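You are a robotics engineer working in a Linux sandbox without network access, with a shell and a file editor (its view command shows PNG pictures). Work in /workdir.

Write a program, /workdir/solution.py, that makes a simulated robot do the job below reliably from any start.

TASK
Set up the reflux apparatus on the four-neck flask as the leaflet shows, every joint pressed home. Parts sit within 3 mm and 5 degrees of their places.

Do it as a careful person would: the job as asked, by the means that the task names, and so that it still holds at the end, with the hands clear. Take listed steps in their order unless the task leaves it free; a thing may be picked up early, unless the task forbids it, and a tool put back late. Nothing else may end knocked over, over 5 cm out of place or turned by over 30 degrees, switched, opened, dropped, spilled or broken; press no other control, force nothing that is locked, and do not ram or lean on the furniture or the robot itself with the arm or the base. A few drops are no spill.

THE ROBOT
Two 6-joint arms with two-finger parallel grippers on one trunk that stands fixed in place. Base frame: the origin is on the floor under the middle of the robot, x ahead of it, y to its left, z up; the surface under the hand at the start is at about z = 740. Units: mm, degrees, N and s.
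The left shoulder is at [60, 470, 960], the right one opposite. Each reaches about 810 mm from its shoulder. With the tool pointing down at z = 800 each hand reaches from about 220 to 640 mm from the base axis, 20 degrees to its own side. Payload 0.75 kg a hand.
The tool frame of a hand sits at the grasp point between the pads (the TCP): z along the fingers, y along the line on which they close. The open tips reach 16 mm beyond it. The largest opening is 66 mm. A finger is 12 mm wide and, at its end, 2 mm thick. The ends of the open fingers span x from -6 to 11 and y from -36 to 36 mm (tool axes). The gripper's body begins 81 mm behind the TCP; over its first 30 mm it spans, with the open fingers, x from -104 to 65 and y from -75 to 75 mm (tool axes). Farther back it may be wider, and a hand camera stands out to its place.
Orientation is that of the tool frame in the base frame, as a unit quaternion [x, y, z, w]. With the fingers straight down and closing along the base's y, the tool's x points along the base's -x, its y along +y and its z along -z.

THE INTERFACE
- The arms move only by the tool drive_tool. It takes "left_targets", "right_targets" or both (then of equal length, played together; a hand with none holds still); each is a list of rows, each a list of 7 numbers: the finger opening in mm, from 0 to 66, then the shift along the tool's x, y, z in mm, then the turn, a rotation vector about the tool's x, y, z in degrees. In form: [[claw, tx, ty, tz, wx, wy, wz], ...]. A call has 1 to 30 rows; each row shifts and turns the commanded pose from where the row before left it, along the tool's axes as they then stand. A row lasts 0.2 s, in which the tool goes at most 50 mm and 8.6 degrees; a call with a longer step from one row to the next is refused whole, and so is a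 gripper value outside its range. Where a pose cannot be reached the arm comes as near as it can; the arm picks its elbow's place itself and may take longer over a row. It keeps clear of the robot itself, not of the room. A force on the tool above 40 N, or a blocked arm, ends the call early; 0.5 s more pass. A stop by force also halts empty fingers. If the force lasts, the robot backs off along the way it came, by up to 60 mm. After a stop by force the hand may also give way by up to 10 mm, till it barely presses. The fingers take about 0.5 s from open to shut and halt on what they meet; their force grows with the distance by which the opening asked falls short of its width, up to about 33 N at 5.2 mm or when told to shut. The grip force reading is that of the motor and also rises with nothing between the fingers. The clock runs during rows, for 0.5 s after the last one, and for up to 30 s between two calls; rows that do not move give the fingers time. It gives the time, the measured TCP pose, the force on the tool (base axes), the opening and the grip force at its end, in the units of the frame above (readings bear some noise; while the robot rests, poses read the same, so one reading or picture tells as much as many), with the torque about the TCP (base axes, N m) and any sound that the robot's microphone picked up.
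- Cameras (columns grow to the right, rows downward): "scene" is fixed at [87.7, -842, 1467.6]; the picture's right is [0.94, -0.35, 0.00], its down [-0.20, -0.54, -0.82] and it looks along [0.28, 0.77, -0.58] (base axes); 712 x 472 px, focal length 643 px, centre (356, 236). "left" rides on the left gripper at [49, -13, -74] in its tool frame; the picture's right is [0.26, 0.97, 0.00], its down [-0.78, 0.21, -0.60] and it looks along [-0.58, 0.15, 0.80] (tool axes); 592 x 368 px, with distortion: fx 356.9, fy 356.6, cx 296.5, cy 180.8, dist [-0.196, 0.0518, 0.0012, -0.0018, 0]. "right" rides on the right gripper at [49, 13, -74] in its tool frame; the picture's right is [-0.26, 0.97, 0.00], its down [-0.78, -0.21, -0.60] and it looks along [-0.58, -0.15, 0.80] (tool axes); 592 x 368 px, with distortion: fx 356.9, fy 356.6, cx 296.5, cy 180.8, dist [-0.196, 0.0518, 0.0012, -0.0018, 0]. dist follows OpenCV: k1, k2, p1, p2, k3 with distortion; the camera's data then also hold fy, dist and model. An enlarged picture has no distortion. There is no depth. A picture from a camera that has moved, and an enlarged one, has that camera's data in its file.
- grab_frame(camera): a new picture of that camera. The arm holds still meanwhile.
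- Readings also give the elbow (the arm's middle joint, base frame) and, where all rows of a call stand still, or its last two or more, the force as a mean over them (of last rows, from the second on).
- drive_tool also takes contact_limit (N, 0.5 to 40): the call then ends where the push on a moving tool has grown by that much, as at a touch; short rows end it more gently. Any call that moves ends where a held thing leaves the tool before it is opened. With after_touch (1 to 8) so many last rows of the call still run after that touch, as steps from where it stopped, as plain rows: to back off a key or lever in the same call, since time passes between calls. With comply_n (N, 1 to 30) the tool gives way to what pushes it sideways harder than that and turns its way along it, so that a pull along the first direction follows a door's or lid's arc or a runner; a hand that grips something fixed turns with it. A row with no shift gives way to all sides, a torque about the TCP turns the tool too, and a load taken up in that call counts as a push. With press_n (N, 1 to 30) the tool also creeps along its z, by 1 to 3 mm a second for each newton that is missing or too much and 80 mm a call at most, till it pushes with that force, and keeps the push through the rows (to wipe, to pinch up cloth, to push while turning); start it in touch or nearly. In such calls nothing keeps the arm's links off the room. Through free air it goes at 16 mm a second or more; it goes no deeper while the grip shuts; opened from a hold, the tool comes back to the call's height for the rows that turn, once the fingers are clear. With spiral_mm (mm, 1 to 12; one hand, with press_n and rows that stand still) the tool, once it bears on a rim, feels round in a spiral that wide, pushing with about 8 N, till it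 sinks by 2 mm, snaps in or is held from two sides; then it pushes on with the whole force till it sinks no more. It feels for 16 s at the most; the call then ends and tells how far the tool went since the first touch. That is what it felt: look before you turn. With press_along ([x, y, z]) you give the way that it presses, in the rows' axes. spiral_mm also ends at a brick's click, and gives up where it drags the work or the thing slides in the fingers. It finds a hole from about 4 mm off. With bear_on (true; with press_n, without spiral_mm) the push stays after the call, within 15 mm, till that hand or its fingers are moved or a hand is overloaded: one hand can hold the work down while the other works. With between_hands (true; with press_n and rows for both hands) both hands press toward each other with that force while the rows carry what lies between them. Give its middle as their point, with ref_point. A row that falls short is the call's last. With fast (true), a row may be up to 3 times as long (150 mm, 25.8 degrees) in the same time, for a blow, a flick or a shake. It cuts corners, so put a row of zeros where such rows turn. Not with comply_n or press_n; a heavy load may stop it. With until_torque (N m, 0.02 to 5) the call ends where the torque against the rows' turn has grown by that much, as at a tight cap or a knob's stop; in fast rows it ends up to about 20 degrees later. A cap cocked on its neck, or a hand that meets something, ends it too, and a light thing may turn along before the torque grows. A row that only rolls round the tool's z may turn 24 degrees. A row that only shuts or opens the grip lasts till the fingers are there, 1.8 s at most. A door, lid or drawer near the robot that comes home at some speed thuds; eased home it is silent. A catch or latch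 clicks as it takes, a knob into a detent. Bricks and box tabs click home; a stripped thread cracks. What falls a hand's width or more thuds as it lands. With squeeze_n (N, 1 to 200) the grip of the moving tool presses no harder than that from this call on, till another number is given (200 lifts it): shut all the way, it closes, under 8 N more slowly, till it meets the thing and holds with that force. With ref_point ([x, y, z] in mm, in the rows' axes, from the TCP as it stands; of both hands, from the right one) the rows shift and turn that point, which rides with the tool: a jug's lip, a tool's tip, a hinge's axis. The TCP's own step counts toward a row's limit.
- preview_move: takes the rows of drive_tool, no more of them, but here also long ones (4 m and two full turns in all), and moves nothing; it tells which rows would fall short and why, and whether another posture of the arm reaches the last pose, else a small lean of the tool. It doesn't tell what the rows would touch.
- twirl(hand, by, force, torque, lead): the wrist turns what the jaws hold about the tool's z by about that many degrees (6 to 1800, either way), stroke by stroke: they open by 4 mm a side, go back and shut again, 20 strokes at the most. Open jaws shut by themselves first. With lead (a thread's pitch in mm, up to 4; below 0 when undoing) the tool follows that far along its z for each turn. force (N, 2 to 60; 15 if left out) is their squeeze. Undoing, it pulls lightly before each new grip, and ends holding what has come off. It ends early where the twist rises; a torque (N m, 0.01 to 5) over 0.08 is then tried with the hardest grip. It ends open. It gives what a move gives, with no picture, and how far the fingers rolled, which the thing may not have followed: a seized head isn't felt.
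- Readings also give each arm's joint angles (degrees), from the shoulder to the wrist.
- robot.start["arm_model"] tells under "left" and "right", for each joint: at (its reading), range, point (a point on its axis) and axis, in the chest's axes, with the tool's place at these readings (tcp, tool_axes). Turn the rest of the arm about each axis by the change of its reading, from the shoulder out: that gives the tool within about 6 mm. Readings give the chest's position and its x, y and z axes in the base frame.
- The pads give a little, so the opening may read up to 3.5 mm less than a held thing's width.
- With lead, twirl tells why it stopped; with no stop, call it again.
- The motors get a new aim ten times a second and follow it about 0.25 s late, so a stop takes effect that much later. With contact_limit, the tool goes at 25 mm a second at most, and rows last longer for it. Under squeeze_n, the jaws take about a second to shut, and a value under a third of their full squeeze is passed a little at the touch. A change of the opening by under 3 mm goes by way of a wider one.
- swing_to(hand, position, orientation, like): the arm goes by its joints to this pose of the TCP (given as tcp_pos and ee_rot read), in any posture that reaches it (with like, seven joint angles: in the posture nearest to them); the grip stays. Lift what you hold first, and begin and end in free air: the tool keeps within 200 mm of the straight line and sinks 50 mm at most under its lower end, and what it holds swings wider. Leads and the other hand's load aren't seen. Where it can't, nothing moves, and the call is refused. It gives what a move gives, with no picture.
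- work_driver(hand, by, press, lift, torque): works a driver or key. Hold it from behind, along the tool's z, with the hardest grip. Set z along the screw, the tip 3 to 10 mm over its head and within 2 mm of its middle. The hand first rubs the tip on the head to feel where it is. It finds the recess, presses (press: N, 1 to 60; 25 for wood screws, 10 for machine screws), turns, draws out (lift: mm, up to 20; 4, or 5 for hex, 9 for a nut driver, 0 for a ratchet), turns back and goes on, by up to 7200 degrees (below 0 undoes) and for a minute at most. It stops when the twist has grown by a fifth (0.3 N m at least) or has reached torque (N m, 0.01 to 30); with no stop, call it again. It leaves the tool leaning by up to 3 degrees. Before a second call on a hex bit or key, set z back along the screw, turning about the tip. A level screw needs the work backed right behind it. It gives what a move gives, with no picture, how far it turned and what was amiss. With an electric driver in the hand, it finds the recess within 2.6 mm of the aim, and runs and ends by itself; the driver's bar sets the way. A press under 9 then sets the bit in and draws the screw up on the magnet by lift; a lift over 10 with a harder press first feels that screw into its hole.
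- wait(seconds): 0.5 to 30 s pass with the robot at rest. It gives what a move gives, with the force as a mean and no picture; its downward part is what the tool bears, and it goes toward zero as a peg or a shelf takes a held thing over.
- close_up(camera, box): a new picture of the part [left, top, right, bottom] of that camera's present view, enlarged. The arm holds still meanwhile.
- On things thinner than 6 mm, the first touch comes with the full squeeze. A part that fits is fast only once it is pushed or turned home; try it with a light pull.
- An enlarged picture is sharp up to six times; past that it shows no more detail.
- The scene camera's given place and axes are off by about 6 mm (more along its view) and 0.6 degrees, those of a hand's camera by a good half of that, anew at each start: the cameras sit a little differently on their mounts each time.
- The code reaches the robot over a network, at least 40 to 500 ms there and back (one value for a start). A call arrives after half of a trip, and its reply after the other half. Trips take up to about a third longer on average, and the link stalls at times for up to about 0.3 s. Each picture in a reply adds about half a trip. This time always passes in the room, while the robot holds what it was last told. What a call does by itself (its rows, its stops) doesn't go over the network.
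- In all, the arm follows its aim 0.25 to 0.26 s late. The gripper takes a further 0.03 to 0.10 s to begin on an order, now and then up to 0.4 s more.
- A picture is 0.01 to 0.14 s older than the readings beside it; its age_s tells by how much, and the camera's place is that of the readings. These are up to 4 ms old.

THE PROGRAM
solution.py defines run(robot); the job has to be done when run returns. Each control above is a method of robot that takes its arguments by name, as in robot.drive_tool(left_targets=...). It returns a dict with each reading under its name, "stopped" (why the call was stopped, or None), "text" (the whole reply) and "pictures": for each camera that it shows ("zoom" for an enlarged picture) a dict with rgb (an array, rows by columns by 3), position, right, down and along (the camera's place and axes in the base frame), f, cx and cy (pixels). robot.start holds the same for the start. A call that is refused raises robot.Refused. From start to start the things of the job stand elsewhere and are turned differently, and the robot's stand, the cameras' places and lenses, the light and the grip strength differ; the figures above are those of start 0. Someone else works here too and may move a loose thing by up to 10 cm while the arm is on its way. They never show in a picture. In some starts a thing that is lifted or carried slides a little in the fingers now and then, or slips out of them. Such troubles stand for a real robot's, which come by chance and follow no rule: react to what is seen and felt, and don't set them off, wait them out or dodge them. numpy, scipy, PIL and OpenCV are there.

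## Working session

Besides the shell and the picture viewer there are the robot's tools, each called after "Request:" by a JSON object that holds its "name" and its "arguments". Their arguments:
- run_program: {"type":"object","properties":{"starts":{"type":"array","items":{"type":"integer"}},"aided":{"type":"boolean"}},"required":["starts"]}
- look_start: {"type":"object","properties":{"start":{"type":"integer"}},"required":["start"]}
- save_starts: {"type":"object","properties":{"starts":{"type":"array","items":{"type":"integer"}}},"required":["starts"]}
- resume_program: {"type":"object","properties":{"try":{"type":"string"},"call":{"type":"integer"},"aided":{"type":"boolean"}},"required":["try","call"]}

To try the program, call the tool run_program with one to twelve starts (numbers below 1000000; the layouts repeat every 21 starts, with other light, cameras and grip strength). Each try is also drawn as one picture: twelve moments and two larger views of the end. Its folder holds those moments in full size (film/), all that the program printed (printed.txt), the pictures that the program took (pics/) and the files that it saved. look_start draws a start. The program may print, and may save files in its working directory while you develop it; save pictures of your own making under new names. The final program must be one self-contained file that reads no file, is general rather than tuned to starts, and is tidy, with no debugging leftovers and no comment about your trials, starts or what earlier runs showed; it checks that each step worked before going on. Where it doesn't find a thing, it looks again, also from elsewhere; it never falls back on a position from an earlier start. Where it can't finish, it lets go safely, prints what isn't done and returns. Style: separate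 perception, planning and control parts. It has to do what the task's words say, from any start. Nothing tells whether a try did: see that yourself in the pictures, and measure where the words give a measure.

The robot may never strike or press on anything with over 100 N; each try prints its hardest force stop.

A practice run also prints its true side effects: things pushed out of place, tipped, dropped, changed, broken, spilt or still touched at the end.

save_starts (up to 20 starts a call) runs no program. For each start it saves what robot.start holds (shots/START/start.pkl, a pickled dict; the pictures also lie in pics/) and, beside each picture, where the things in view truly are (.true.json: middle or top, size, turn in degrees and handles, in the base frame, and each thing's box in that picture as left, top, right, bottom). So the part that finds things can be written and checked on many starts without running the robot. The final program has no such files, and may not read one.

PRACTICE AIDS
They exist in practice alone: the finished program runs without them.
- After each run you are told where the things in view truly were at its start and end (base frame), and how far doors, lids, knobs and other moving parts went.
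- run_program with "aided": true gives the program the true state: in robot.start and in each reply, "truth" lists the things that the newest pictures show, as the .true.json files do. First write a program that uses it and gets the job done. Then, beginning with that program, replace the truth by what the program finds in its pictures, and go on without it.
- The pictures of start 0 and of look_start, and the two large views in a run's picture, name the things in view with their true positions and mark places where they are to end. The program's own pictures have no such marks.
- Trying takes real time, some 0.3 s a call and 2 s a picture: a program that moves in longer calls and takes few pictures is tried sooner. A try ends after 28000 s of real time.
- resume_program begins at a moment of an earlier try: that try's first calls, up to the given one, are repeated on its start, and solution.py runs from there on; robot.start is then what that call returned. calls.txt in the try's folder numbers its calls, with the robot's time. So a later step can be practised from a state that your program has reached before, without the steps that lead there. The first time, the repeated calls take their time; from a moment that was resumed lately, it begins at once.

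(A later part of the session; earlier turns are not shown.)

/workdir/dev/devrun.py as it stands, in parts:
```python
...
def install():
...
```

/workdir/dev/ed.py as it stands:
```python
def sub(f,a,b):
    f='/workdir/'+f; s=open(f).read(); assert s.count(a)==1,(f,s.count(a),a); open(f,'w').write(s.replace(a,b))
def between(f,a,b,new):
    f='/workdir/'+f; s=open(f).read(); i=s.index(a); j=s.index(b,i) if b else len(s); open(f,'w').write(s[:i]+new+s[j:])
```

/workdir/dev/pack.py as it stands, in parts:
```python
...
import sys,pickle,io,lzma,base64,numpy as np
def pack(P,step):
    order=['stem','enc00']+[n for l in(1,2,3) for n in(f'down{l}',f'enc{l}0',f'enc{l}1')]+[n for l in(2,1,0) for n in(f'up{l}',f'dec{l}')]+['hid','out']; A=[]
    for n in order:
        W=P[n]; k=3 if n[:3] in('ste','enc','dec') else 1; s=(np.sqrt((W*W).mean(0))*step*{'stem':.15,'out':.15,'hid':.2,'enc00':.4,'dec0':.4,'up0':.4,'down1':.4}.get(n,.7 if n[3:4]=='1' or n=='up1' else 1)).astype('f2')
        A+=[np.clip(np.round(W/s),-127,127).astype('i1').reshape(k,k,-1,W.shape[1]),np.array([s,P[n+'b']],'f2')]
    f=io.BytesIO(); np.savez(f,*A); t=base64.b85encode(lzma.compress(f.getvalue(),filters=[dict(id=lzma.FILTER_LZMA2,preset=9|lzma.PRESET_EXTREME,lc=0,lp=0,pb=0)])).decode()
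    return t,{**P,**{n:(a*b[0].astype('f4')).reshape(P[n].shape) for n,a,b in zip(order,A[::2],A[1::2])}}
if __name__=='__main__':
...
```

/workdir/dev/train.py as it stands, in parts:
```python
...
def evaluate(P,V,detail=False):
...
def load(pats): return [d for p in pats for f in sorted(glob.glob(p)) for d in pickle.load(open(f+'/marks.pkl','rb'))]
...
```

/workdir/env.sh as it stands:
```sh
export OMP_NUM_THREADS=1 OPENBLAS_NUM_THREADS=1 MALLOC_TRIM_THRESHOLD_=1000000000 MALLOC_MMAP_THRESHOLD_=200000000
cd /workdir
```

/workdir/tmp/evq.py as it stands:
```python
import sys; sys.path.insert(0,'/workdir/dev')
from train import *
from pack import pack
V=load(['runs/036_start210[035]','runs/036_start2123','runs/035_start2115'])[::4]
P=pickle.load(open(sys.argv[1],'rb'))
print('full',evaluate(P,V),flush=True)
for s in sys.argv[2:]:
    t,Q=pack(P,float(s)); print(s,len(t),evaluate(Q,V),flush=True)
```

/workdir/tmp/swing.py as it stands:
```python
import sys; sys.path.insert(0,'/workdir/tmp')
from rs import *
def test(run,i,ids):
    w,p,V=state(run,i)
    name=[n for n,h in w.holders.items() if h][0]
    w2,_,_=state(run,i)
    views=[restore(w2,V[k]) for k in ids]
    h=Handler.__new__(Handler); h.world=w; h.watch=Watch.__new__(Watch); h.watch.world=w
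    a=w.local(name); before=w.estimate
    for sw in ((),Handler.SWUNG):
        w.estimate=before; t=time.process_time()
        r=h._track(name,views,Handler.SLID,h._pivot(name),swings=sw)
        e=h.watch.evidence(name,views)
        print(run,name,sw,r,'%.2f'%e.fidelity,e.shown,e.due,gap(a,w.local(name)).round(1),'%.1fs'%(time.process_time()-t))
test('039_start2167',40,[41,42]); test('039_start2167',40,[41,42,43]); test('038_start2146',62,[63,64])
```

```bash
cd /workdir && . ./env.sh && cat > tmp/evq2.py <<'E'
import sys; sys.path.insert(0,'/workdir/dev')
from train import *
from pack import pack
import warnings; warnings.simplefilter('ignore')
V=load(['runs/036_start210[035]','runs/036_start2123','runs/035_start2115'])[::4]
P=pickle.load(open('nets/e.pkl','rb'))
t,Q=pack(P,0.25)
names=[n for n in P if getattr(P[n],'ndim',0)==2]
for n in names:
    print(n,evaluate({**P,n:Q[n]},V),flush=True)
P=pickle.load(open('nets/d30.pkl','rb')); print('d30',evaluate(P,V)); print(evaluate(pack(P,.25)[1],V))
E
python3 tmp/evq2.py
```

```text
stem held 0.84 seated 0.94 inverted 0.86 recall 0.924 median 1.04 p90 2.85 false/pic 2.69
enc00 held 0.84 seated 0.94 inverted 0.86 recall 0.923 median 1.05 p90 2.89 false/pic 2.66
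down1 held 0.84 seated 0.94 inverted 0.86 recall 0.924 median 1.04 p90 2.85 false/pic 2.68
enc10 held 0.84 seated 0.94 inverted 0.86 recall 0.925 median 1.04 p90 2.88 false/pic 2.66
enc11 held 0.84 seated 0.95 inverted 0.86 recall 0.924 median 1.03 p90 2.88 false/pic 2.75
down2 held 0.84 seated 0.94 inverted 0.86 recall 0.923 median 1.05 p90 2.87 false/pic 2.64
enc20 held 0.84 seated 0.94 inverted 0.86 recall 0.924 median 1.04 p90 2.88 false/pic 2.69
enc21 held 0.84 seated 0.94 inverted 0.86 recall 0.924 median 1.04 p90 2.87 false/pic 2.69
down3 held 0.84 seated 0.94 inverted 0.86 recall 0.924 median 1.04 p90 2.88 false/pic 2.62
enc30 held 0.84 seated 0.94 inverted 0.86 recall 0.924 median 1.04 p90 2.87 false/pic 2.68
enc31 held 0.84 seated 0.94 inverted 0.86 recall 0.924 median 1.04 p90 2.87 false/pic 2.69
up2 held 0.84 seated 0.94 inverted 0.86 recall 0.923 median 1.04 p90 2.87 false/pic 2.66
dec2 held 0.84 seated 0.94 inverted 0.86 recall 0.924 median 1.04 p90 2.87 false/pic 2.71
up1 held 0.84 seated 0.94 inverted 0.86 recall 0.924 median 1.05 p90 2.89 false/pic 2.69
dec1 held 0.84 seated 0.94 inverted 0.86 recall 0.923 median 1.03 p90 2.87 false/pic 2.75
up0 held 0.84 seated 0.94 inverted 0.86 recall 0.925 median 1.04 p90 2.89 false/pic 2.71
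dec0 held 0.84 seated 0.94 inverted 0.86 recall 0.924 median 1.04 p90 2.87 false/pic 2.68
hid held 0.84 seated 0.94 inverted 0.86 recall 0.923 median 1.05 p90 2.87 false/pic 2.74
out held 0.84 seated 0.94 inverted 0.86 recall 0.926 median 1.05 p90 2.92 false/pic 19.33
d30 held 0.83 seated 0.91 inverted 0.86 recall 0.911 median 1.23 p90 3.20 false/pic 3.36
held 0.80 seated 0.91 inverted 0.86 recall 0.911 median 1.24 p90 3.25 false/pic 3.87
```

```bash
cd /workdir && . ./env.sh && python3 - <<'E'
import sys; sys.path.insert(0,'/workdir/dev')
from ed import *
sub('dev/pack.py',"else 1)).astype('f2')","else 1)); s=np.maximum(np.maximum(s,np.abs(W).max(0)/126.5),1e-4).astype('f2')")
E
python3 tmp/evq.py nets/e.pkl 0.25 0.2
```

```text
full held 0.84 seated 0.94 inverted 0.86 recall 0.924 median 1.04 p90 2.87 false/pic 2.66
0.25 389325 held 0.83 seated 0.94 inverted 0.86 recall 0.925 median 1.07 p90 2.96 false/pic 19.34
0.2 411825 held 0.85 seated 0.94 inverted 0.86 recall 0.925 median 1.03 p90 2.92 false/pic 28.49
```

```bash
cd /workdir && . ./env.sh && python3 - <<'E'
import pickle,numpy as np
np.set_printoptions(linewidth=200,precision=3,suppress=True)
P=pickle.load(open('nets/e.pkl','rb'))
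print(np.sqrt((P['hid']**2).mean(0))); print(P['hidb']); print(np.sqrt((P['out']**2).mean(1))); print(P['outb'])
E
sed -n '/^def evaluate/,/^def /p' dev/train.py; sed -n '/^def forward/,/^def /p' dev/train.py dev/net.py 2>/dev/null | head -40
```

```text
[0.151 0.002 0.    0.    0.063 0.    0.023 0.025 0.    0.03  0.    0.173 0.    0.    0.    0.021 0.    0.016 0.001 0.    0.    0.005 0.026 0.15  0.166 0.123 0.    0.    0.001 0.001 0.    0.    0.
 0.011 0.027 0.023 0.    0.128 0.045 0.    0.    0.152 0.001 0.017 0.016 0.176 0.108 0.179 0.107 0.    0.023 0.    0.028 0.154 0.15  0.018 0.    0.024 0.001 0.    0.    0.022 0.001 0.004 0.068 0.
 0.    0.    0.019 0.093 0.161 0.    0.    0.    0.    0.149 0.    0.001 0.    0.    0.018 0.022 0.    0.017 0.021 0.141 0.016 0.026 0.    0.    0.012 0.    0.    0.016 0.    0.009 0.217 0.196 0.184
 0.178 0.163 0.175 0.187 0.177 0.175 0.195 0.187 0.171 0.181 0.207 0.201 0.236]
[ 0.315 -0.007 -0.002 -1.775  0.871 -0.003 -0.012  0.332 -0.004 -1.187 -0.728  0.607 -0.004 -0.003 -0.01   0.473 -0.014  0.418 -0.022 -0.055 -0.014 -0.037  0.172  0.258  0.053 -0.488 -0.024 -0.02
 -0.117 -0.01  -0.21  -1.026 -1.695  0.045  0.37   0.548 -0.009  0.931  1.082 -0.007 -0.259 -0.677 -0.027  0.33   0.068 -0.949  0.485  0.144  2.073 -0.243  0.027 -0.008  0.452  0.27  -0.626  0.084
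 -0.09   0.149 -0.069 -0.011 -0.741  0.166  0.007 -0.053  0.574 -0.011 -0.004 -0.364  0.166  1.055 -0.614 -0.004 -0.15  -0.252 -0.207 -0.162 -0.318 -0.034 -0.266 -0.055  0.161  0.596 -0.892  0.348
  0.134  0.05   0.194  0.646 -0.241 -0.076  0.258 -0.009 -0.417 -0.034 -0.281  0.018  0.452  1.523  0.406  0.755  0.88   0.377  1.056  0.647  1.027  0.62   1.126  1.127  0.373  0.349  0.294  1.75 ]
[2.13  4.388 5.384 3.716 3.57  5.218 4.121 5.111 4.077 2.695 2.725 3.533 4.576 3.558 3.958 4.328 3.987 4.768 4.648 4.267 2.657 5.477 5.178 1.155 3.685 2.222 4.927 4.611 1.681 5.336 2.438 2.258 3.723
 5.575 5.163 3.558 5.358 2.454 4.764 5.116 0.767 2.767 4.841 3.55  4.731 1.707 2.57  1.653 3.305 3.995 4.856 4.699 4.727 2.583 4.251 4.859 5.007 5.282 3.584 3.513 4.025 4.687 2.99  5.11  4.345 4.135
 4.972 1.782 5.14  2.438 1.518 4.513 2.261 3.537 3.003 2.191 4.714 5.421 4.518 4.925 5.266 4.451 1.517 5.155 3.745 2.42  5.261 4.599 2.654 3.788 3.448 5.086 4.721 5.284 1.76  4.289 0.234 0.223 0.259
 0.252 0.276 0.306 0.227 0.291 0.246 0.218 0.213 0.203 0.263 0.267 0.328 0.272]
[ -5.685  -6.211  -5.876  -5.207  -5.744  -5.564  -6.053  -5.952  -5.645  -5.828  -5.534  -5.649  -5.742  -5.874  -5.694  -5.699  -5.686  -5.597  -6.129  -6.045  -5.816  -6.387  -5.304  -5.321
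  -6.568  -5.341  -6.441  -5.66   -5.251  -5.539  -5.882  -5.519  -5.677  -4.986  -5.01   -5.003  -5.405  -5.885  -5.018  -5.102  -5.52   -4.78   -5.09   -4.278 -34.696  -4.997  -4.872  -5.001]
def evaluate(P,V,detail=False):
    E=[];fp=[]
    for d in V:
        M=d['marks'].copy(); lv=min(1,1.05/np.median(M[:,3])) if len(M) else 1; M[:,1:4]*=lv; K=peaks(run(P,cv2.resize(cv2.imdecode(d['jpg'],1),None,fx=lv,fy=lv,interpolation=cv2.INTER_AREA)[...,::-1]))
        for m,pk in zip(M,d.get('pick',np.zeros(len(M)))):
            if m[4]>0 and .6<m[3]<1.5: k=K[K[:,0]==m[0]]; E.append((m[0],np.linalg.norm(k[:,1:3]-m[1:3],axis=1).min() if len(k) else 99,pk))
        for k in K[K[:,3]>.3]:
            if 'mask' in d and d['mask'][int(k[0])]: continue
            m=M[M[:,0]==k[0]]
            if not len(m) or np.linalg.norm(m[:,1:3]-k[1:3],axis=1).min()>8: fp.append(int(k[0]))
    E=np.array(E); part=np.array([not l.startswith(('leaf','clut','tray')) for l in LABELS])[E[:,0].astype(int)]; e=E[part,1]
    if detail:
        for i,l in enumerate(LABELS): x=E[E[:,0]==i,1]; print('%s %d %.2f %.1f fp%d'%(l,len(x),(x<6).mean(),np.median(x[x<6]),fp.count(i)),end=' | ')
    return 'held %.2f seated %.2f inverted %.2f '%tuple((E[np.isclose(E[:,2],k),1]<6).mean() for k in(4,1.2,1.5))+'recall %.3f median %.2f p90 %.2f false/pic %.2f'%((e<6).mean(),np.median(e[e<6]),np.percentile(e[e<6],90),len(fp)/len(V))
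def load(pats): return [d for p in pats for f in sorted(glob.glob(p)) for d in pickle.load(open(f+'/marks.pkl','rb'))]
def forward(P,img):
    """returns logits and a function that takes their gradient"""
    G={}
    def c3(n,x,res=True):
        buf,v=padded(x,res); Ws=P[n].reshape(9,x.shape[3],-1); y=shifted_gemm(buf,Ws,x.shape[:3])+P[n+'b']
        if res: y+=x
        def back(g):
            B,H,W,_=g.shape; gb,_=padded(g,False); N=B*(H+1)*(W+1); D=np.zeros_like(Ws); DT=[d.T for d in D]; offs=[i*(W+1)+j for i,j in OFFS]
            for a in range(0,N,512):
                y=gb[W+2+a:W+2+min(a+512,N)].T; m=y.shape[1]
                for k,o in enumerate(offs): sgemm(1.,y,buf[a+o:a+o+m].T,1.,DT[k],0,1,1)
            G[n]=D.reshape(P[n].shape); G[n+'b']=np.ones(len(gb),'f4')@gb
            if res: r=shifted_gemm(gb,np.ascontiguousarray(Ws[::-1].transpose(0,2,1)),x.shape[:3])*(x>0); r+=g; return r
        return y,back
    def c1(n,x):
        a=np.maximum(x,0).reshape(-1,x.shape[3]); y=a@P[n]; y+=P[n+'b']
        def back(g):
            g=g.reshape(len(a),-1); G[n]=a.T@g; G[n+'b']=np.ones(len(g),'f4')@g; r=g@P[n].T; r*=a>0; return r.reshape(x.shape)
        return y.reshape(*x.shape[:3],-1),back
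    K={}; x,K['stem']=c3('stem',s2d(img,4),False); E=[]
    for l in range(4):
        if l: x,K[f'down{l}']=c1(f'down{l}',s2d(x,2))
        for b in range(NB[l]): x,K[f'enc{l}{b}']=c3(f'enc{l}{b}',x)
        E.append(x)
    for l in(2,1,0):
        u,K[f'up{l}']=c1(f'up{l}',x); x,K[f'dec{l}']=c3(f'dec{l}',E[l]+d2s(u,2))
    x,K['hid']=c1('hid',x); x,K['out']=c1('out',x)
    def backward(g):
        g=K['hid'](K['out'](g)); S=[]
        for l in(0,1,2): g=K[f'dec{l}'](g); S.append(g); g=K[f'up{l}'](s2d(g,2))
        for l in(3,2,1,0):
            if l<3: g=g+S[l]
            for b in range(NB[l])[::-1]: g=K[f'enc{l}{b}'](g)
            if l: g=d2s(K[f'down{l}'](g),2)
        K['stem'](g); return G
    return x,backward
def prep(rgb): return (np.sqrt(rgb.astype('f4'))-10)*np.float32(.35)
```

```bash
cd /workdir && . ./env.sh && python3 - <<'E'
import sys; sys.path.insert(0,'/workdir/dev')
from ed import *
sub('dev/pack.py',"def pack(P,step):\n","def pack(P,step):\n    c=np.sqrt((P['out']**2).mean(1))/.25; P={**P,'out':P['out']/c[:,None],'hid':P['hid']*c,'hidb':P['hidb']*c}\n")
sub('dev/pack.py',"{**P,**{n:(a*b[0].astype('f4')).reshape(P[n].shape) for n,a,b in zip(order,A[::2],A[1::2])}}","{**P,**{n:(a*b[0].astype('f4')).reshape(P[n].shape) for n,a,b in zip(order,A[::2],A[1::2])},**{n+'b':b[1].astype('f4') for n,b in zip(order,A[1::2])}}")
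E
python3 tmp/evq.py nets/e.pkl 0.35 0.25 0.2
```

```text
full held 0.84 seated 0.94 inverted 0.86 recall 0.924 median 1.04 p90 2.87 false/pic 2.66
0.35 358185 held 0.82 seated 0.95 inverted 0.86 recall 0.926 median 1.06 p90 2.92 false/pic 2.82
0.25 389765 held 0.85 seated 0.94 inverted 0.86 recall 0.925 median 1.06 p90 2.91 false/pic 2.88
0.2 412220 held 0.84 seated 0.94 inverted 0.86 recall 0.924 median 1.03 p90 2.88 false/pic 2.69
```

```bash
cd /workdir && . ./env.sh && cp src/95_network.py tmp/95_network_d30.py && python3 dev/pack.py nets/e.pkl 0.25 && python3 -c "import sys; sys.path.insert(0,'/workdir/dev'); import devrun; devrun.install()" && python3 tmp/swing.py && df -h /workdir | tail -1
```

```text
389765
039_start2167 condenser () True 0.60 3.0 7.0 [-106.7    7.5  -85.4   -2.3  -41.7   -0.2] 0.8s
039_start2167 condenser (25, -25, 50, -50) True 0.76 4.0 6.0 [ -61.5    9.  -113.1   -1.7  -42.7   -1.8] 2.3s
039_start2167 condenser () False 0.19 0.0 13.0 [0. 0. 0. 0. 0. 0.] 1.2s
039_start2167 condenser (25, -25, 50, -50) True 0.70 5.0 9.0 [ -60.3    9.8 -112.5   -0.4  -41.4   -3.3] 3.5s
038_start2146 funnel () True 0.60 11.0 14.0 [79.5  0.5 38.2 -0.9 27.1  0.7] 0.8s
038_start2146 funnel (25, -25, 50, -50) True 0.75 10.0 14.0 [81.3 -0.2 38.  -0.4 29.   0.5] 2.5s
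/dev/vda        252G   12G   70G  15% /
```

Request:
{"name": "run_program", "arguments": {"starts": [2179,2180,2181,2182,2184,2185,2186,2187,2188,2189,2190,2191], "aided": true}}

```text
start 2179: the program ran to its end; ended at 782 s after 392 calls; force stops 0; side effects: none; picture: runs/041_start2179/film.png
truly, at the start (base frame, mm): red septum middle [290.0, -56.0, 761.0], turned 93.0 degrees; thermometer adapter middle [379.0, -373.0, 769.0], turned 12.0 degrees; dropping funnel middle [519.0, -1.0, 830.0], turned 122.0 degrees; bulb condenser middle [306.0, 125.0, 834.0], turned -154.0 degrees; yellow thermometer middle [443.0, 138.0, 861.0], turned -67.0 degrees; green stopper middle [494.0, -164.0, 774.0], turned -160.0 degrees; drying tube middle [342.0, -171.0, 783.0], turned -5.0 degrees; glassware holder middle [443.0, 138.0, 782.0], turned -67.0 degrees; glassware holder middle [430.0, -300.0, 759.0], turned -90.0 degrees; scrap tray middle [365.0, 345.0, 754.0], turned -90.0 degrees
truly, at the end (base frame, mm): red septum middle [403.0, -100.0, 880.0], turned 95.0 degrees; thermometer adapter middle [450.0, -150.0, 887.0], turned 12.0 degrees; dropping funnel middle [447.0, -22.0, 942.0], turned -92.0 degrees; bulb condenser middle [460.0, -99.0, 961.0], turned -87.0 degrees; yellow thermometer middle [450.0, -148.0, 882.0], turned -123.0 degrees; green stopper middle [450.0, 18.0, 1019.0], turned 175.0 degrees; drying tube middle [450.0, -100.0, 1072.0], turned 25.0 degrees; clamp knob middle [350.0, 480.0, 754.0], turned -90.0 degrees; filter base middle [460.0, 580.0, 817.0], turned -90.0 degrees; filter hood middle [500.0, 440.0, 784.0], turned -90.0 degrees; scrap tray middle [365.0, 345.0, 754.0], turned -90.0 degrees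; pressure plate middle [350.0, 690.0, 751.0], turned -90.0 degrees; clogged cartridge middle [520.0, 330.0, 770.0], turned -90.0 degrees; leaflet middle [689.0, 580.0, 873.0], turned -90.0 degrees
The adapter is home.
The septum is home.
The condenser is home.
The funnel is home.
The drying tube is home.
The stopper is home.
The thermometer is home.
The apparatus is set up.

start 2180: the program ran to its end; ended at 750 s after 393 calls; force stops 0; side effects: none; picture: runs/041_start2180/film.png
truly, at the start (base frame, mm): red septum middle [393.0, -264.0, 777.0], turned 178.0 degrees; thermometer adapter middle [295.0, -176.0, 769.0], turned -73.0 degrees; dropping funnel middle [288.0, 163.0, 846.0], turned -63.0 degrees; bulb condenser middle [492.0, 227.0, 834.0], turned 46.0 degrees; yellow thermometer middle [398.0, 142.0, 861.0], turned -81.0 degrees; green stopper middle [487.0, -316.0, 762.0], turned -78.0 degrees; drying tube middle [549.0, -181.0, 799.0], turned -27.0 degrees; glassware holder middle [443.0, -221.0, 759.0], turned -90.0 degrees; glassware holder middle [398.0, 142.0, 782.0], turned -81.0 degrees; leaflet middle [684.0, -164.0, 873.0], turned -90.0 degrees
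truly, at the end (base frame, mm): red septum middle [403.0, -50.0, 880.0], turned -142.0 degrees; thermometer adapter middle [450.0, -100.0, 887.0], turned -104.0 degrees; dropping funnel middle [447.0, 28.0, 942.0], turned -91.0 degrees; bulb condenser middle [460.0, -50.0, 961.0], turned -89.0 degrees; yellow thermometer middle [450.0, -98.0, 882.0], turned -154.0 degrees; green stopper middle [450.0, 68.0, 1019.0], turned -111.0 degrees; drying tube middle [450.0, -50.0, 1072.0], turned -15.0 degrees; clamp knob middle [350.0, 530.0, 754.0], turned -90.0 degrees; filter hood middle [500.0, 490.0, 784.0], turned -90.0 degrees; scrap tray middle [365.0, 395.0, 754.0], turned -90.0 degrees; liner lid middle [375.0, -690.0, 747.0], turned -90.0 degrees; filter base middle [460.0, 630.0, 817.0], turned -90.0 degrees; red gasket middle [350.0, -810.0, 769.0], turned -90.0 degrees; white liner middle [465.0, -690.0, 785.0], turned -90.0 degrees; clogged cartridge middle [520.0, 380.0, 770.0], turned -90.0 degrees; pressure plate middle [350.0, 740.0, 751.0], turned -90.0 degrees
The adapter is home.
The septum is home.
The condenser is home.
The funnel is home.
The drying tube is home.
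The stopper is home.
The thermometer is home.
The apparatus is set up.

start 2181: the program ran to its end; ended at 897 s after 455 calls; force stops 0; side effects: none; picture: runs/041_start2181/film.png
truly, at the start (base frame, mm): red septum middle [521.0, -248.0, 762.0], turned 50.0 degrees; thermometer adapter middle [343.0, -125.0, 769.0], turned 49.0 degrees; dropping funnel middle [401.0, 271.0, 846.0], turned -74.0 degrees; bulb condenser middle [503.0, -177.0, 775.0], turned -101.0 degrees; yellow thermometer middle [441.0, 225.0, 861.0], turned -109.0 degrees; green stopper middle [376.0, -31.0, 762.0], turned -118.0 degrees; drying tube middle [393.0, 86.0, 783.0], turned -131.0 degrees; glassware holder middle [441.0, 225.0, 782.0], turned -109.0 degrees; clogged cartridge middle [520.0, 430.0, 770.0], turned -90.0 degrees; scrap tray middle [365.0, 445.0, 754.0], turned -90.0 degrees; filter hood middle [500.0, 540.0, 784.0], turned -90.0 degrees; glassware holder middle [390.0, -236.0, 759.0], turned -82.0 degrees; clamp knob middle [350.0, 580.0, 754.0], turned -90.0 degrees
truly, at the end (base frame, mm): red septum middle [403.0, 0.0, 880.0], turned 98.0 degrees; thermometer adapter middle [450.0, -50.0, 887.0], turned 23.0 degrees; dropping funnel middle [447.0, 78.0, 942.0], turned -91.0 degrees; bulb condenser middle [461.0, 0.0, 961.0], turned -90.0 degrees; yellow thermometer middle [450.0, -48.0, 882.0], turned -89.0 degrees; green stopper middle [450.0, 118.0, 1019.0], turned -98.0 degrees; drying tube middle [450.0, 0.0, 1072.0], turned -157.0 degrees; clamp knob middle [350.0, 580.0, 754.0], turned -90.0 degrees; scrap tray middle [365.0, 445.0, 754.0], turned -90.0 degrees; filter hood middle [500.0, 540.0, 784.0], turned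 -90.0 degrees; filter base middle [460.0, 680.0, 817.0], turned -90.0 degrees; clogged cartridge middle [520.0, 430.0, 770.0], turned -90.0 degrees; pressure plate middle [350.0, 790.0, 751.0], turned -90.0 degrees; glassware holder middle [390.0, -236.0, 759.0], turned -82.0 degrees; glassware holder middle [441.0, 225.0, 782.0], turned -109.0 degrees
The adapter is home.
Going over it again: things near the septum may have moved.
The septum is home.
The condenser is home.
The funnel faces the wrong way.
The funnel is home.
The drying tube is home.
The stopper is home.
The thermometer is home.
The apparatus is set up.

start 2182: the program ran to its end; ended at 812 s after 433 calls; force stops 0; side effects: none; picture: runs/041_start2182/film.png
truly, at the start (base frame, mm): red septum middle [302.0, 41.0, 761.0], turned 87.0 degrees; thermometer adapter middle [298.0, -132.0, 785.0], turned -48.0 degrees; dropping funnel middle [581.0, 263.0, 830.0], turned 46.0 degrees; bulb condenser middle [361.0, -7.0, 846.0], turned -113.0 degrees; yellow thermometer middle [446.0, 249.0, 861.0], turned -104.0 degrees; green stopper middle [380.0, -239.0, 778.0], turned -48.0 degrees; drying tube middle [400.0, -108.0, 753.0], turned -25.0 degrees; glassware holder middle [362.0, -192.0, 759.0], turned -118.0 degrees; glassware holder middle [446.0, 249.0, 782.0], turned -104.0 degrees; leaflet middle [622.0, -57.0, 873.0], turned -90.0 degrees
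truly, at the end (base frame, mm): red septum middle [353.0, 50.0, 880.0], turned 61.0 degrees; thermometer adapter middle [400.0, 0.0, 887.0], turned -64.0 degrees; dropping funnel middle [396.0, 129.0, 942.0], turned -89.0 degrees; bulb condenser middle [410.0, 50.0, 961.0], turned -89.0 degrees; yellow thermometer middle [400.0, 2.0, 882.0], turned -71.0 degrees; green stopper middle [400.0, 168.0, 1019.0], turned -1.0 degrees; drying tube middle [400.0, 50.0, 1072.0], turned -67.0 degrees; white liner middle [415.0, -590.0, 785.0], turned -90.0 degrees; scrap tray middle [315.0, 495.0, 754.0], turned -90.0 degrees; liner lid middle [325.0, -590.0, 747.0], turned -90.0 degrees; filter hood middle [450.0, 590.0, 784.0], turned -90.0 degrees; clamp knob middle [300.0, 630.0, 754.0], turned -90.0 degrees; clogged cartridge middle [470.0, 480.0, 770.0], turned -90.0 degrees; red gasket middle [300.0, -710.0, 769.0], turned -90.0 degrees; reactor head middle [410.0, -710.0, 781.0], turned -90.0 degrees; parts board middle [365.0, -710.0, 755.0], turned -90.0 degrees
The adapter is home.
The septum is home.
The condenser is home.
The funnel is home.
The drying tube is home.
The stopper is home.
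Going over it again: the thermometer caught on its way in.
The thermometer is home.
The apparatus is set up.

start 2184: the program ran to its end; ended at 678 s after 359 calls; force stops 0; side effects: none; picture: runs/041_start2184/film.png
truly, at the start (base frame, mm): red septum middle [283.0, -95.0, 761.0], turned -60.0 degrees; thermometer adapter middle [430.0, -278.0, 769.0], turned -40.0 degrees; dropping funnel middle [452.0, 132.0, 830.0], turned -7.0 degrees; bulb condenser middle [316.0, 131.0, 834.0], turned 168.0 degrees; yellow thermometer middle [359.0, 70.0, 861.0], turned -89.0 degrees; green stopper middle [324.0, -160.0, 762.0], turned -53.0 degrees; drying tube middle [501.0, -217.0, 795.0], turned -82.0 degrees; glassware holder middle [359.0, 70.0, 782.0], turned -89.0 degrees; glassware holder middle [380.0, -350.0, 759.0], turned -90.0 degrees; leaflet middle [637.0, -281.0, 873.0], turned -91.0 degrees; scrap tray middle [315.0, 295.0, 754.0], turned -90.0 degrees; clogged cartridge middle [470.0, 280.0, 770.0], turned -90.0 degrees
truly, at the end (base frame, mm): red septum middle [353.0, -150.0, 880.0], turned -47.0 degrees; thermometer adapter middle [400.0, -200.0, 887.0], turned -38.0 degrees; dropping funnel middle [397.0, -72.0, 942.0], turned -90.0 degrees; bulb condenser middle [410.0, -150.0, 961.0], turned -89.0 degrees; yellow thermometer middle [400.0, -198.0, 882.0], turned -126.0 degrees; green stopper middle [400.0, -32.0, 1019.0], turned -97.0 degrees; drying tube middle [400.0, -150.0, 1072.0], turned -76.0 degrees; filter base middle [410.0, 530.0, 817.0], turned -90.0 degrees; clamp knob middle [300.0, 430.0, 754.0], turned -90.0 degrees; filter hood middle [450.0, 390.0, 784.0], turned -90.0 degrees;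 pressure plate middle [300.0, 640.0, 751.0], turned -90.0 degrees; scrap tray middle [315.0, 295.0, 754.0], turned -90.0 degrees; leaflet middle [639.0, 530.0, 873.0], turned -90.0 degrees; clogged cartridge middle [470.0, 280.0, 770.0], turned -90.0 degrees; glassware holder middle [380.0, -350.0, 759.0], turned -90.0 degrees
The adapter is home.
The septum is home.
The condenser is home.
The funnel is home.
The drying tube is home.
The stopper is home.
The thermometer is home.
The apparatus is set up.

start 2185: the program ran to its end; ended at 810 s after 436 calls; force stops 0; side effects: none; picture: runs/041_start2185/film.png
truly, at the start (base frame, mm): red septum middle [292.0, -115.0, 761.0], turned 5.0 degrees; thermometer adapter middle [272.0, -14.0, 769.0], turned -37.0 degrees; dropping funnel middle [440.0, 72.0, 830.0], turned -136.0 degrees; bulb condenser middle [394.0, 177.0, 834.0], turned 174.0 degrees; yellow thermometer middle [477.0, 128.0, 861.0], turned -82.0 degrees; green stopper middle [489.0, -15.0, 774.0], turned 7.0 degrees; drying tube middle [433.0, -296.0, 783.0], turned 10.0 degrees; glassware holder middle [377.0, -237.0, 759.0], turned -94.0 degrees; leaflet middle [626.0, -170.0, 873.0], turned -91.0 degrees; glassware holder middle [477.0, 128.0, 782.0], turned -82.0 degrees
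truly, at the end (base frame, mm): red septum middle [353.0, -50.0, 880.0], turned 29.0 degrees; thermometer adapter middle [400.0, -100.0, 887.0], turned -79.0 degrees; dropping funnel middle [397.0, 28.0, 942.0], turned -91.0 degrees; bulb condenser middle [410.0, -50.0, 961.0], turned -90.0 degrees; yellow thermometer middle [400.0, -98.0, 882.0], turned 5.0 degrees; green stopper middle [400.0, 68.0, 1019.0], turned -17.0 degrees; drying tube middle [400.0, -50.0, 1072.0], turned 61.0 degrees; clamp knob middle [300.0, 530.0, 754.0], turned -90.0 degrees; filter hood middle [450.0, 490.0, 784.0], turned -90.0 degrees; scrap tray middle [315.0, 395.0, 754.0], turned -90.0 degrees; filter base middle [410.0, 630.0, 817.0], turned -90.0 degrees; clogged cartridge middle [470.0, 380.0, 770.0], turned -90.0 degrees; pressure plate middle [300.0, 740.0, 751.0], turned -90.0 degrees; leaflet middle [639.0, 630.0, 873.0], turned -90.0 degrees; glassware holder middle [377.0, -237.0, 759.0], turned -94.0 degrees
The adapter is home.
The septum is home.
The condenser is home.
The funnel is home.
The drying tube is home.
The stopper is home.
The thermometer is home.
The apparatus is set up.

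start 2186: the program ran to its end; ended at 719 s after 397 calls; force stops 0; side effects: none; picture: runs/041_start2186/film.png
truly, at the start (base frame, mm): red septum middle [370.0, -130.0, 761.0], turned 121.0 degrees; thermometer adapter middle [563.0, -371.0, 751.0], turned -168.0 degrees; dropping funnel middle [431.0, -189.0, 830.0], turned -78.0 degrees; bulb condenser middle [616.0, 137.0, 834.0], turned 127.0 degrees; yellow thermometer middle [476.0, 132.0, 861.0], turned -65.0 degrees; green stopper middle [504.0, -181.0, 762.0], turned 63.0 degrees; drying tube middle [294.0, -335.0, 783.0], turned -18.0 degrees; filter base middle [460.0, 580.0, 817.0], turned -90.0 degrees; pressure plate middle [350.0, 690.0, 751.0], turned -90.0 degrees; clamp knob middle [350.0, 480.0, 754.0], turned -90.0 degrees; glassware holder middle [440.0, -312.0, 759.0], turned -77.0 degrees; filter hood middle [500.0, 440.0, 784.0], turned -90.0 degrees; leaflet middle [689.0, 580.0, 873.0], turned -90.0 degrees; scrap tray middle [365.0, 345.0, 754.0], turned -90.0 degrees; clogged cartridge middle [520.0, 330.0, 770.0], turned -90.0 degrees; leaflet middle [685.0, -189.0, 873.0], turned -91.0 degrees
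truly, at the end (base frame, mm): red septum middle [403.0, -100.0, 880.0], turned 134.0 degrees; thermometer adapter middle [450.0, -150.0, 887.0], turned 146.0 degrees; dropping funnel middle [447.0, -22.0, 942.0], turned -91.0 degrees; bulb condenser middle [461.0, -100.0, 961.0], turned -90.0 degrees; yellow thermometer middle [450.0, -148.0, 882.0], turned -104.0 degrees; green stopper middle [450.0, 18.0, 1019.0], turned 43.0 degrees; drying tube middle [450.0, -100.0, 1072.0], turned 63.0 degrees; pressure plate middle [350.0, 690.0, 751.0], turned -90.0 degrees; clamp knob middle [350.0, 480.0, 754.0], turned -90.0 degrees; filter base middle [460.0, 580.0, 817.0], turned -90.0 degrees; liner lid middle [375.0, -740.0, 747.0], turned -90.0 degrees; glassware holder middle [440.0, -312.0, 759.0], turned -76.0 degrees; white liner middle [465.0, -740.0, 785.0], turned -90.0 degrees; filter hood middle [500.0, 440.0, 784.0], turned -90.0 degrees; red gasket middle [350.0, -860.0, 769.0], turned -90.0 degrees
The adapter is home.
The septum is home.
The condenser is home.
Going over it again: the funnel caught on its way in.
The funnel is home.
The drying tube is home.
The stopper is home.
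The thermometer is home.
The apparatus is set up.

start 2187: the program ran to its end; ended at 716 s after 381 calls; force stops 0; side effects: none; picture: runs/041_start2187/film.png
truly, at the start (base frame, mm): red septum middle [449.0, -191.0, 761.0], turned 93.0 degrees; thermometer adapter middle [320.0, -170.0, 769.0], turned 12.0 degrees; dropping funnel middle [344.0, 193.0, 830.0], turned -90.0 degrees; bulb condenser middle [534.0, 217.0, 834.0], turned -18.0 degrees; yellow thermometer middle [516.0, 283.0, 861.0], turned -101.0 degrees; green stopper middle [294.0, 159.0, 762.0], turned 64.0 degrees; drying tube middle [421.0, -75.0, 799.0], turned 132.0 degrees; clamp knob middle [350.0, 680.0, 754.0], turned -90.0 degrees; filter base middle [460.0, 780.0, 817.0], turned -90.0 degrees; pressure plate middle [350.0, 890.0, 751.0], turned -90.0 degrees; filter hood middle [500.0, 640.0, 784.0], turned -90.0 degrees; glassware holder middle [454.0, -55.0, 759.0], turned -94.0 degrees; scrap tray middle [365.0, 545.0, 754.0], turned -90.0 degrees; clogged cartridge middle [520.0, 530.0, 770.0], turned -90.0 degrees
truly, at the end (base frame, mm): red septum middle [403.0, 100.0, 880.0], turned 143.0 degrees; thermometer adapter middle [450.0, 50.0, 887.0], turned -19.0 degrees; dropping funnel middle [446.0, 179.0, 942.0], turned -90.0 degrees; bulb condenser middle [460.0, 100.0, 961.0], turned -89.0 degrees; yellow thermometer middle [450.0, 52.0, 882.0], turned -40.0 degrees; green stopper middle [450.0, 218.0, 1019.0], turned 47.0 degrees; drying tube middle [450.0, 100.0, 1072.0], turned 155.0 degrees; scrap tray middle [365.0, 545.0, 754.0], turned -90.0 degrees; liner lid middle [375.0, -540.0, 747.0], turned -90.0 degrees; white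 liner middle [465.0, -540.0, 785.0], turned -90.0 degrees; red gasket middle [350.0, -660.0, 769.0], turned -90.0 degrees; filter hood middle [500.0, 640.0, 784.0], turned -90.0 degrees; clogged cartridge middle [520.0, 530.0, 770.0], turned -90.0 degrees; parts board middle [415.0, -660.0, 755.0], turned -90.0 degrees; reactor head middle [460.0, -660.0, 781.0], turned -90.0 degrees; filter base middle [460.0, 780.0, 817.0], turned -90.0 degrees
The adapter is home.
Going over it again: the septum was not where it had been.
The septum is home.
The condenser is home.
The funnel is home.
The drying tube is home.
Going over it again: the stopper sits otherwise in the fingers than it did.
The stopper is home.
The thermometer is home.
The apparatus is set up.

start 2188: the program ran to its end; ended at 797 s after 447 calls; force stops 0; side effects: none; picture: runs/041_start2188/film.png
truly, at the start (base frame, mm): red septum middle [407.0, -75.0, 761.0], turned 94.0 degrees; thermometer adapter middle [349.0, -247.0, 769.0], turned -124.0 degrees; dropping funnel middle [532.0, 364.0, 757.0], turned -100.0 degrees; bulb condenser middle [337.0, 73.0, 834.0], turned 124.0 degrees; yellow thermometer middle [467.0, 298.0, 861.0], turned -91.0 degrees; green stopper middle [549.0, -227.0, 762.0], turned 131.0 degrees; drying tube middle [328.0, -2.0, 783.0], turned 100.0 degrees; glassware holder middle [388.0, -185.0, 759.0], turned -85.0 degrees; glassware holder middle [467.0, 298.0, 782.0], turned -92.0 degrees
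truly, at the end (base frame, mm): red septum middle [403.0, 50.0, 880.0], turned -153.0 degrees; thermometer adapter middle [450.0, 0.0, 887.0], turned -123.0 degrees; dropping funnel middle [447.0, 128.0, 942.0], turned -89.0 degrees; bulb condenser middle [460.0, 50.0, 961.0], turned -90.0 degrees; yellow thermometer middle [450.0, 2.0, 882.0], turned -124.0 degrees; green stopper middle [450.0, 168.0, 1019.0], turned 160.0 degrees; drying tube middle [450.0, 50.0, 1072.0], turned 91.0 degrees; scrap tray middle [365.0, 495.0, 754.0], turned -90.0 degrees; clamp knob middle [350.0, 630.0, 754.0], turned -90.0 degrees; filter hood middle [500.0, 590.0, 784.0], turned -90.0 degrees; clogged cartridge middle [520.0, 480.0, 770.0], turned -90.0 degrees; filter base middle [460.0, 730.0, 817.0], turned -90.0 degrees; glassware holder middle [467.0, 298.0, 782.0], turned -92.0 degrees; glassware holder middle [388.0, -185.0, 759.0], turned -85.0 degrees
The adapter is home.
The septum is home.
The condenser faces the wrong way.
The condenser is home.
The funnel is home.
The drying tube is home.
The stopper is home.
The thermometer is home.
The apparatus is set up.

start 2189: the program ran to its end; ended at 635 s after 356 calls; force stops 0; side effects: none; picture: runs/041_start2189/film.png
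truly, at the start (base frame, mm): red septum middle [348.0, -61.0, 761.0], turned -45.0 degrees; thermometer adapter middle [420.0, -122.0, 769.0], turned -9.0 degrees; dropping funnel middle [438.0, 102.0, 830.0], turned -26.0 degrees; bulb condenser middle [408.0, 310.0, 834.0], turned -40.0 degrees; yellow thermometer middle [482.0, 222.0, 861.0], turned -102.0 degrees; green stopper middle [423.0, -310.0, 751.0], turned -11.0 degrees; drying tube middle [351.0, -275.0, 783.0], turned -125.0 degrees; glassware holder middle [444.0, -227.0, 759.0], turned -98.0 degrees; glassware holder middle [482.0, 222.0, 782.0], turned -102.0 degrees; scrap tray middle [365.0, 445.0, 754.0], turned -90.0 degrees
truly, at the end (base frame, mm): red septum middle [403.0, 0.0, 880.0], turned -31.0 degrees; thermometer adapter middle [450.0, -50.0, 887.0], turned -17.0 degrees; dropping funnel middle [446.0, 78.0, 942.0], turned -90.0 degrees; bulb condenser middle [460.0, 0.0, 961.0], turned -91.0 degrees; yellow thermometer middle [450.0, -48.0, 882.0], turned -101.0 degrees; green stopper middle [450.0, 118.0, 1019.0], turned 105.0 degrees; drying tube middle [450.0, 0.0, 1072.0], turned -160.0 degrees; liner lid middle [375.0, -640.0, 747.0], turned -90.0 degrees; white liner middle [465.0, -640.0, 785.0], turned -90.0 degrees; red gasket middle [350.0, -760.0, 769.0], turned -90.0 degrees; parts board middle [415.0, -760.0, 755.0], turned -90.0 degrees; reactor head middle [460.0, -760.0, 781.0], turned -90.0 degrees; glassware holder middle [444.0, -227.0, 759.0], turned -98.0 degrees
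The adapter is home.
The septum is home.
The condenser is home.
The funnel is home.
The drying tube is home.
The stopper is home.
The thermometer is home.
The apparatus is set up.

start 2190: the program ran to its end; ended at 750 s after 373 calls; force stops 0; side effects: none; picture: runs/041_start2190/film.png
truly, at the start (base frame, mm): red septum middle [497.0, -33.0, 761.0], turned -34.0 degrees; dropping funnel middle [442.0, 227.0, 830.0], turned 76.0 degrees; bulb condenser middle [423.0, 8.0, 834.0], turned -18.0 degrees; yellow thermometer middle [427.0, 313.0, 861.0], turned -96.0 degrees; green stopper middle [536.0, 199.0, 762.0], turned -173.0 degrees; drying tube middle [449.0, -180.0, 783.0], turned 45.0 degrees; red gasket middle [350.0, -660.0, 769.0], turned -90.0 degrees; reactor head middle [460.0, -660.0, 781.0], turned -90.0 degrees; parts board middle [415.0, -660.0, 755.0], turned -90.0 degrees; white liner middle [465.0, -540.0, 785.0], turned -90.0 degrees; glassware holder middle [427.0, 313.0, 782.0], turned -96.0 degrees; liner lid middle [375.0, -540.0, 747.0], turned -90.0 degrees; clogged cartridge middle [520.0, 530.0, 770.0], turned -90.0 degrees; scrap tray middle [365.0, 545.0, 754.0], turned -90.0 degrees
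truly, at the end (base frame, mm): red septum middle [403.0, 100.0, 880.0], turned -6.0 degrees; thermometer adapter middle [450.0, 50.0, 887.0], turned -6.0 degrees; dropping funnel middle [447.0, 178.0, 942.0], turned -91.0 degrees; bulb condenser middle [460.0, 100.0, 961.0], turned -90.0 degrees; yellow thermometer middle [450.0, 52.0, 882.0], turned -29.0 degrees; green stopper middle [450.0, 218.0, 1019.0], turned 177.0 degrees; drying tube middle [450.0, 100.0, 1072.0], turned 63.0 degrees; red gasket middle [350.0, -660.0, 769.0], turned -90.0 degrees; scrap tray middle [365.0, 545.0, 754.0], turned -90.0 degrees; clamp knob middle [350.0, 680.0, 754.0], turned -90.0 degrees; filter hood middle [500.0, 640.0, 784.0], turned -90.0 degrees; clogged cartridge middle [520.0, 530.0, 770.0], turned -90.0 degrees; liner lid middle [375.0, -540.0, 747.0], turned -90.0 degrees; parts board middle [415.0, -660.0, 755.0], turned -90.0 degrees; reactor head middle [460.0, -660.0, 781.0], turned -90.0 degrees; glassware holder middle [427.0, 313.0, 782.0], turned -96.0 degrees
The adapter is home.
The septum is home.
The condenser is home.
The funnel is home.
The drying tube is home.
The stopper is home.
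The thermometer is home.
The apparatus is set up.

start 2191: the program ran to its end; ended at 814 s after 414 calls; force stops 0; side effects: none; picture: runs/041_start2191/film.png
truly, at the start (base frame, mm): red septum middle [303.0, -124.0, 761.0], turned -140.0 degrees; thermometer adapter middle [413.0, -297.0, 769.0], turned -180.0 degrees; dropping funnel middle [613.0, -162.0, 818.0], turned 178.0 degrees; bulb condenser middle [545.0, -121.0, 770.0], turned 140.0 degrees; yellow thermometer middle [435.0, 37.0, 861.0], turned -91.0 degrees; green stopper middle [370.0, -308.0, 762.0], turned -23.0 degrees; drying tube middle [613.0, -69.0, 783.0], turned 36.0 degrees; glassware holder middle [435.0, 37.0, 782.0], turned -91.0 degrees; scrap tray middle [365.0, 245.0, 754.0], turned -90.0 degrees; clogged cartridge middle [520.0, 230.0, 770.0], turned -90.0 degrees
truly, at the end (base frame, mm): red septum middle [403.0, -200.0, 880.0], turned -126.0 degrees; thermometer adapter middle [450.0, -250.0, 887.0], turned 153.0 degrees; dropping funnel middle [447.0, -121.0, 942.0], turned -88.0 degrees; bulb condenser middle [461.0, -200.0, 961.0], turned -89.0 degrees; yellow thermometer middle [450.0, -248.0, 882.0], turned -128.0 degrees; green stopper middle [450.0, -82.0, 1019.0], turned -53.0 degrees; drying tube middle [450.0, -200.0, 1072.0], turned -2.0 degrees; pressure plate middle [350.0, 590.0, 751.0], turned -90.0 degrees; clamp knob middle [350.0, 380.0, 754.0], turned -90.0 degrees; filter base middle [460.0, 480.0, 817.0], turned -90.0 degrees; filter hood middle [500.0, 340.0, 784.0], turned -90.0 degrees; scrap tray middle [365.0, 245.0, 754.0], turned -90.0 degrees; leaflet middle [689.0, 480.0, 873.0], turned -90.0 degrees
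The adapter is home.
The septum is home.
The condenser is home.
The funnel is home.
The drying tube is home.
The stopper is home.
The thermometer is home.
The apparatus is set up.
```

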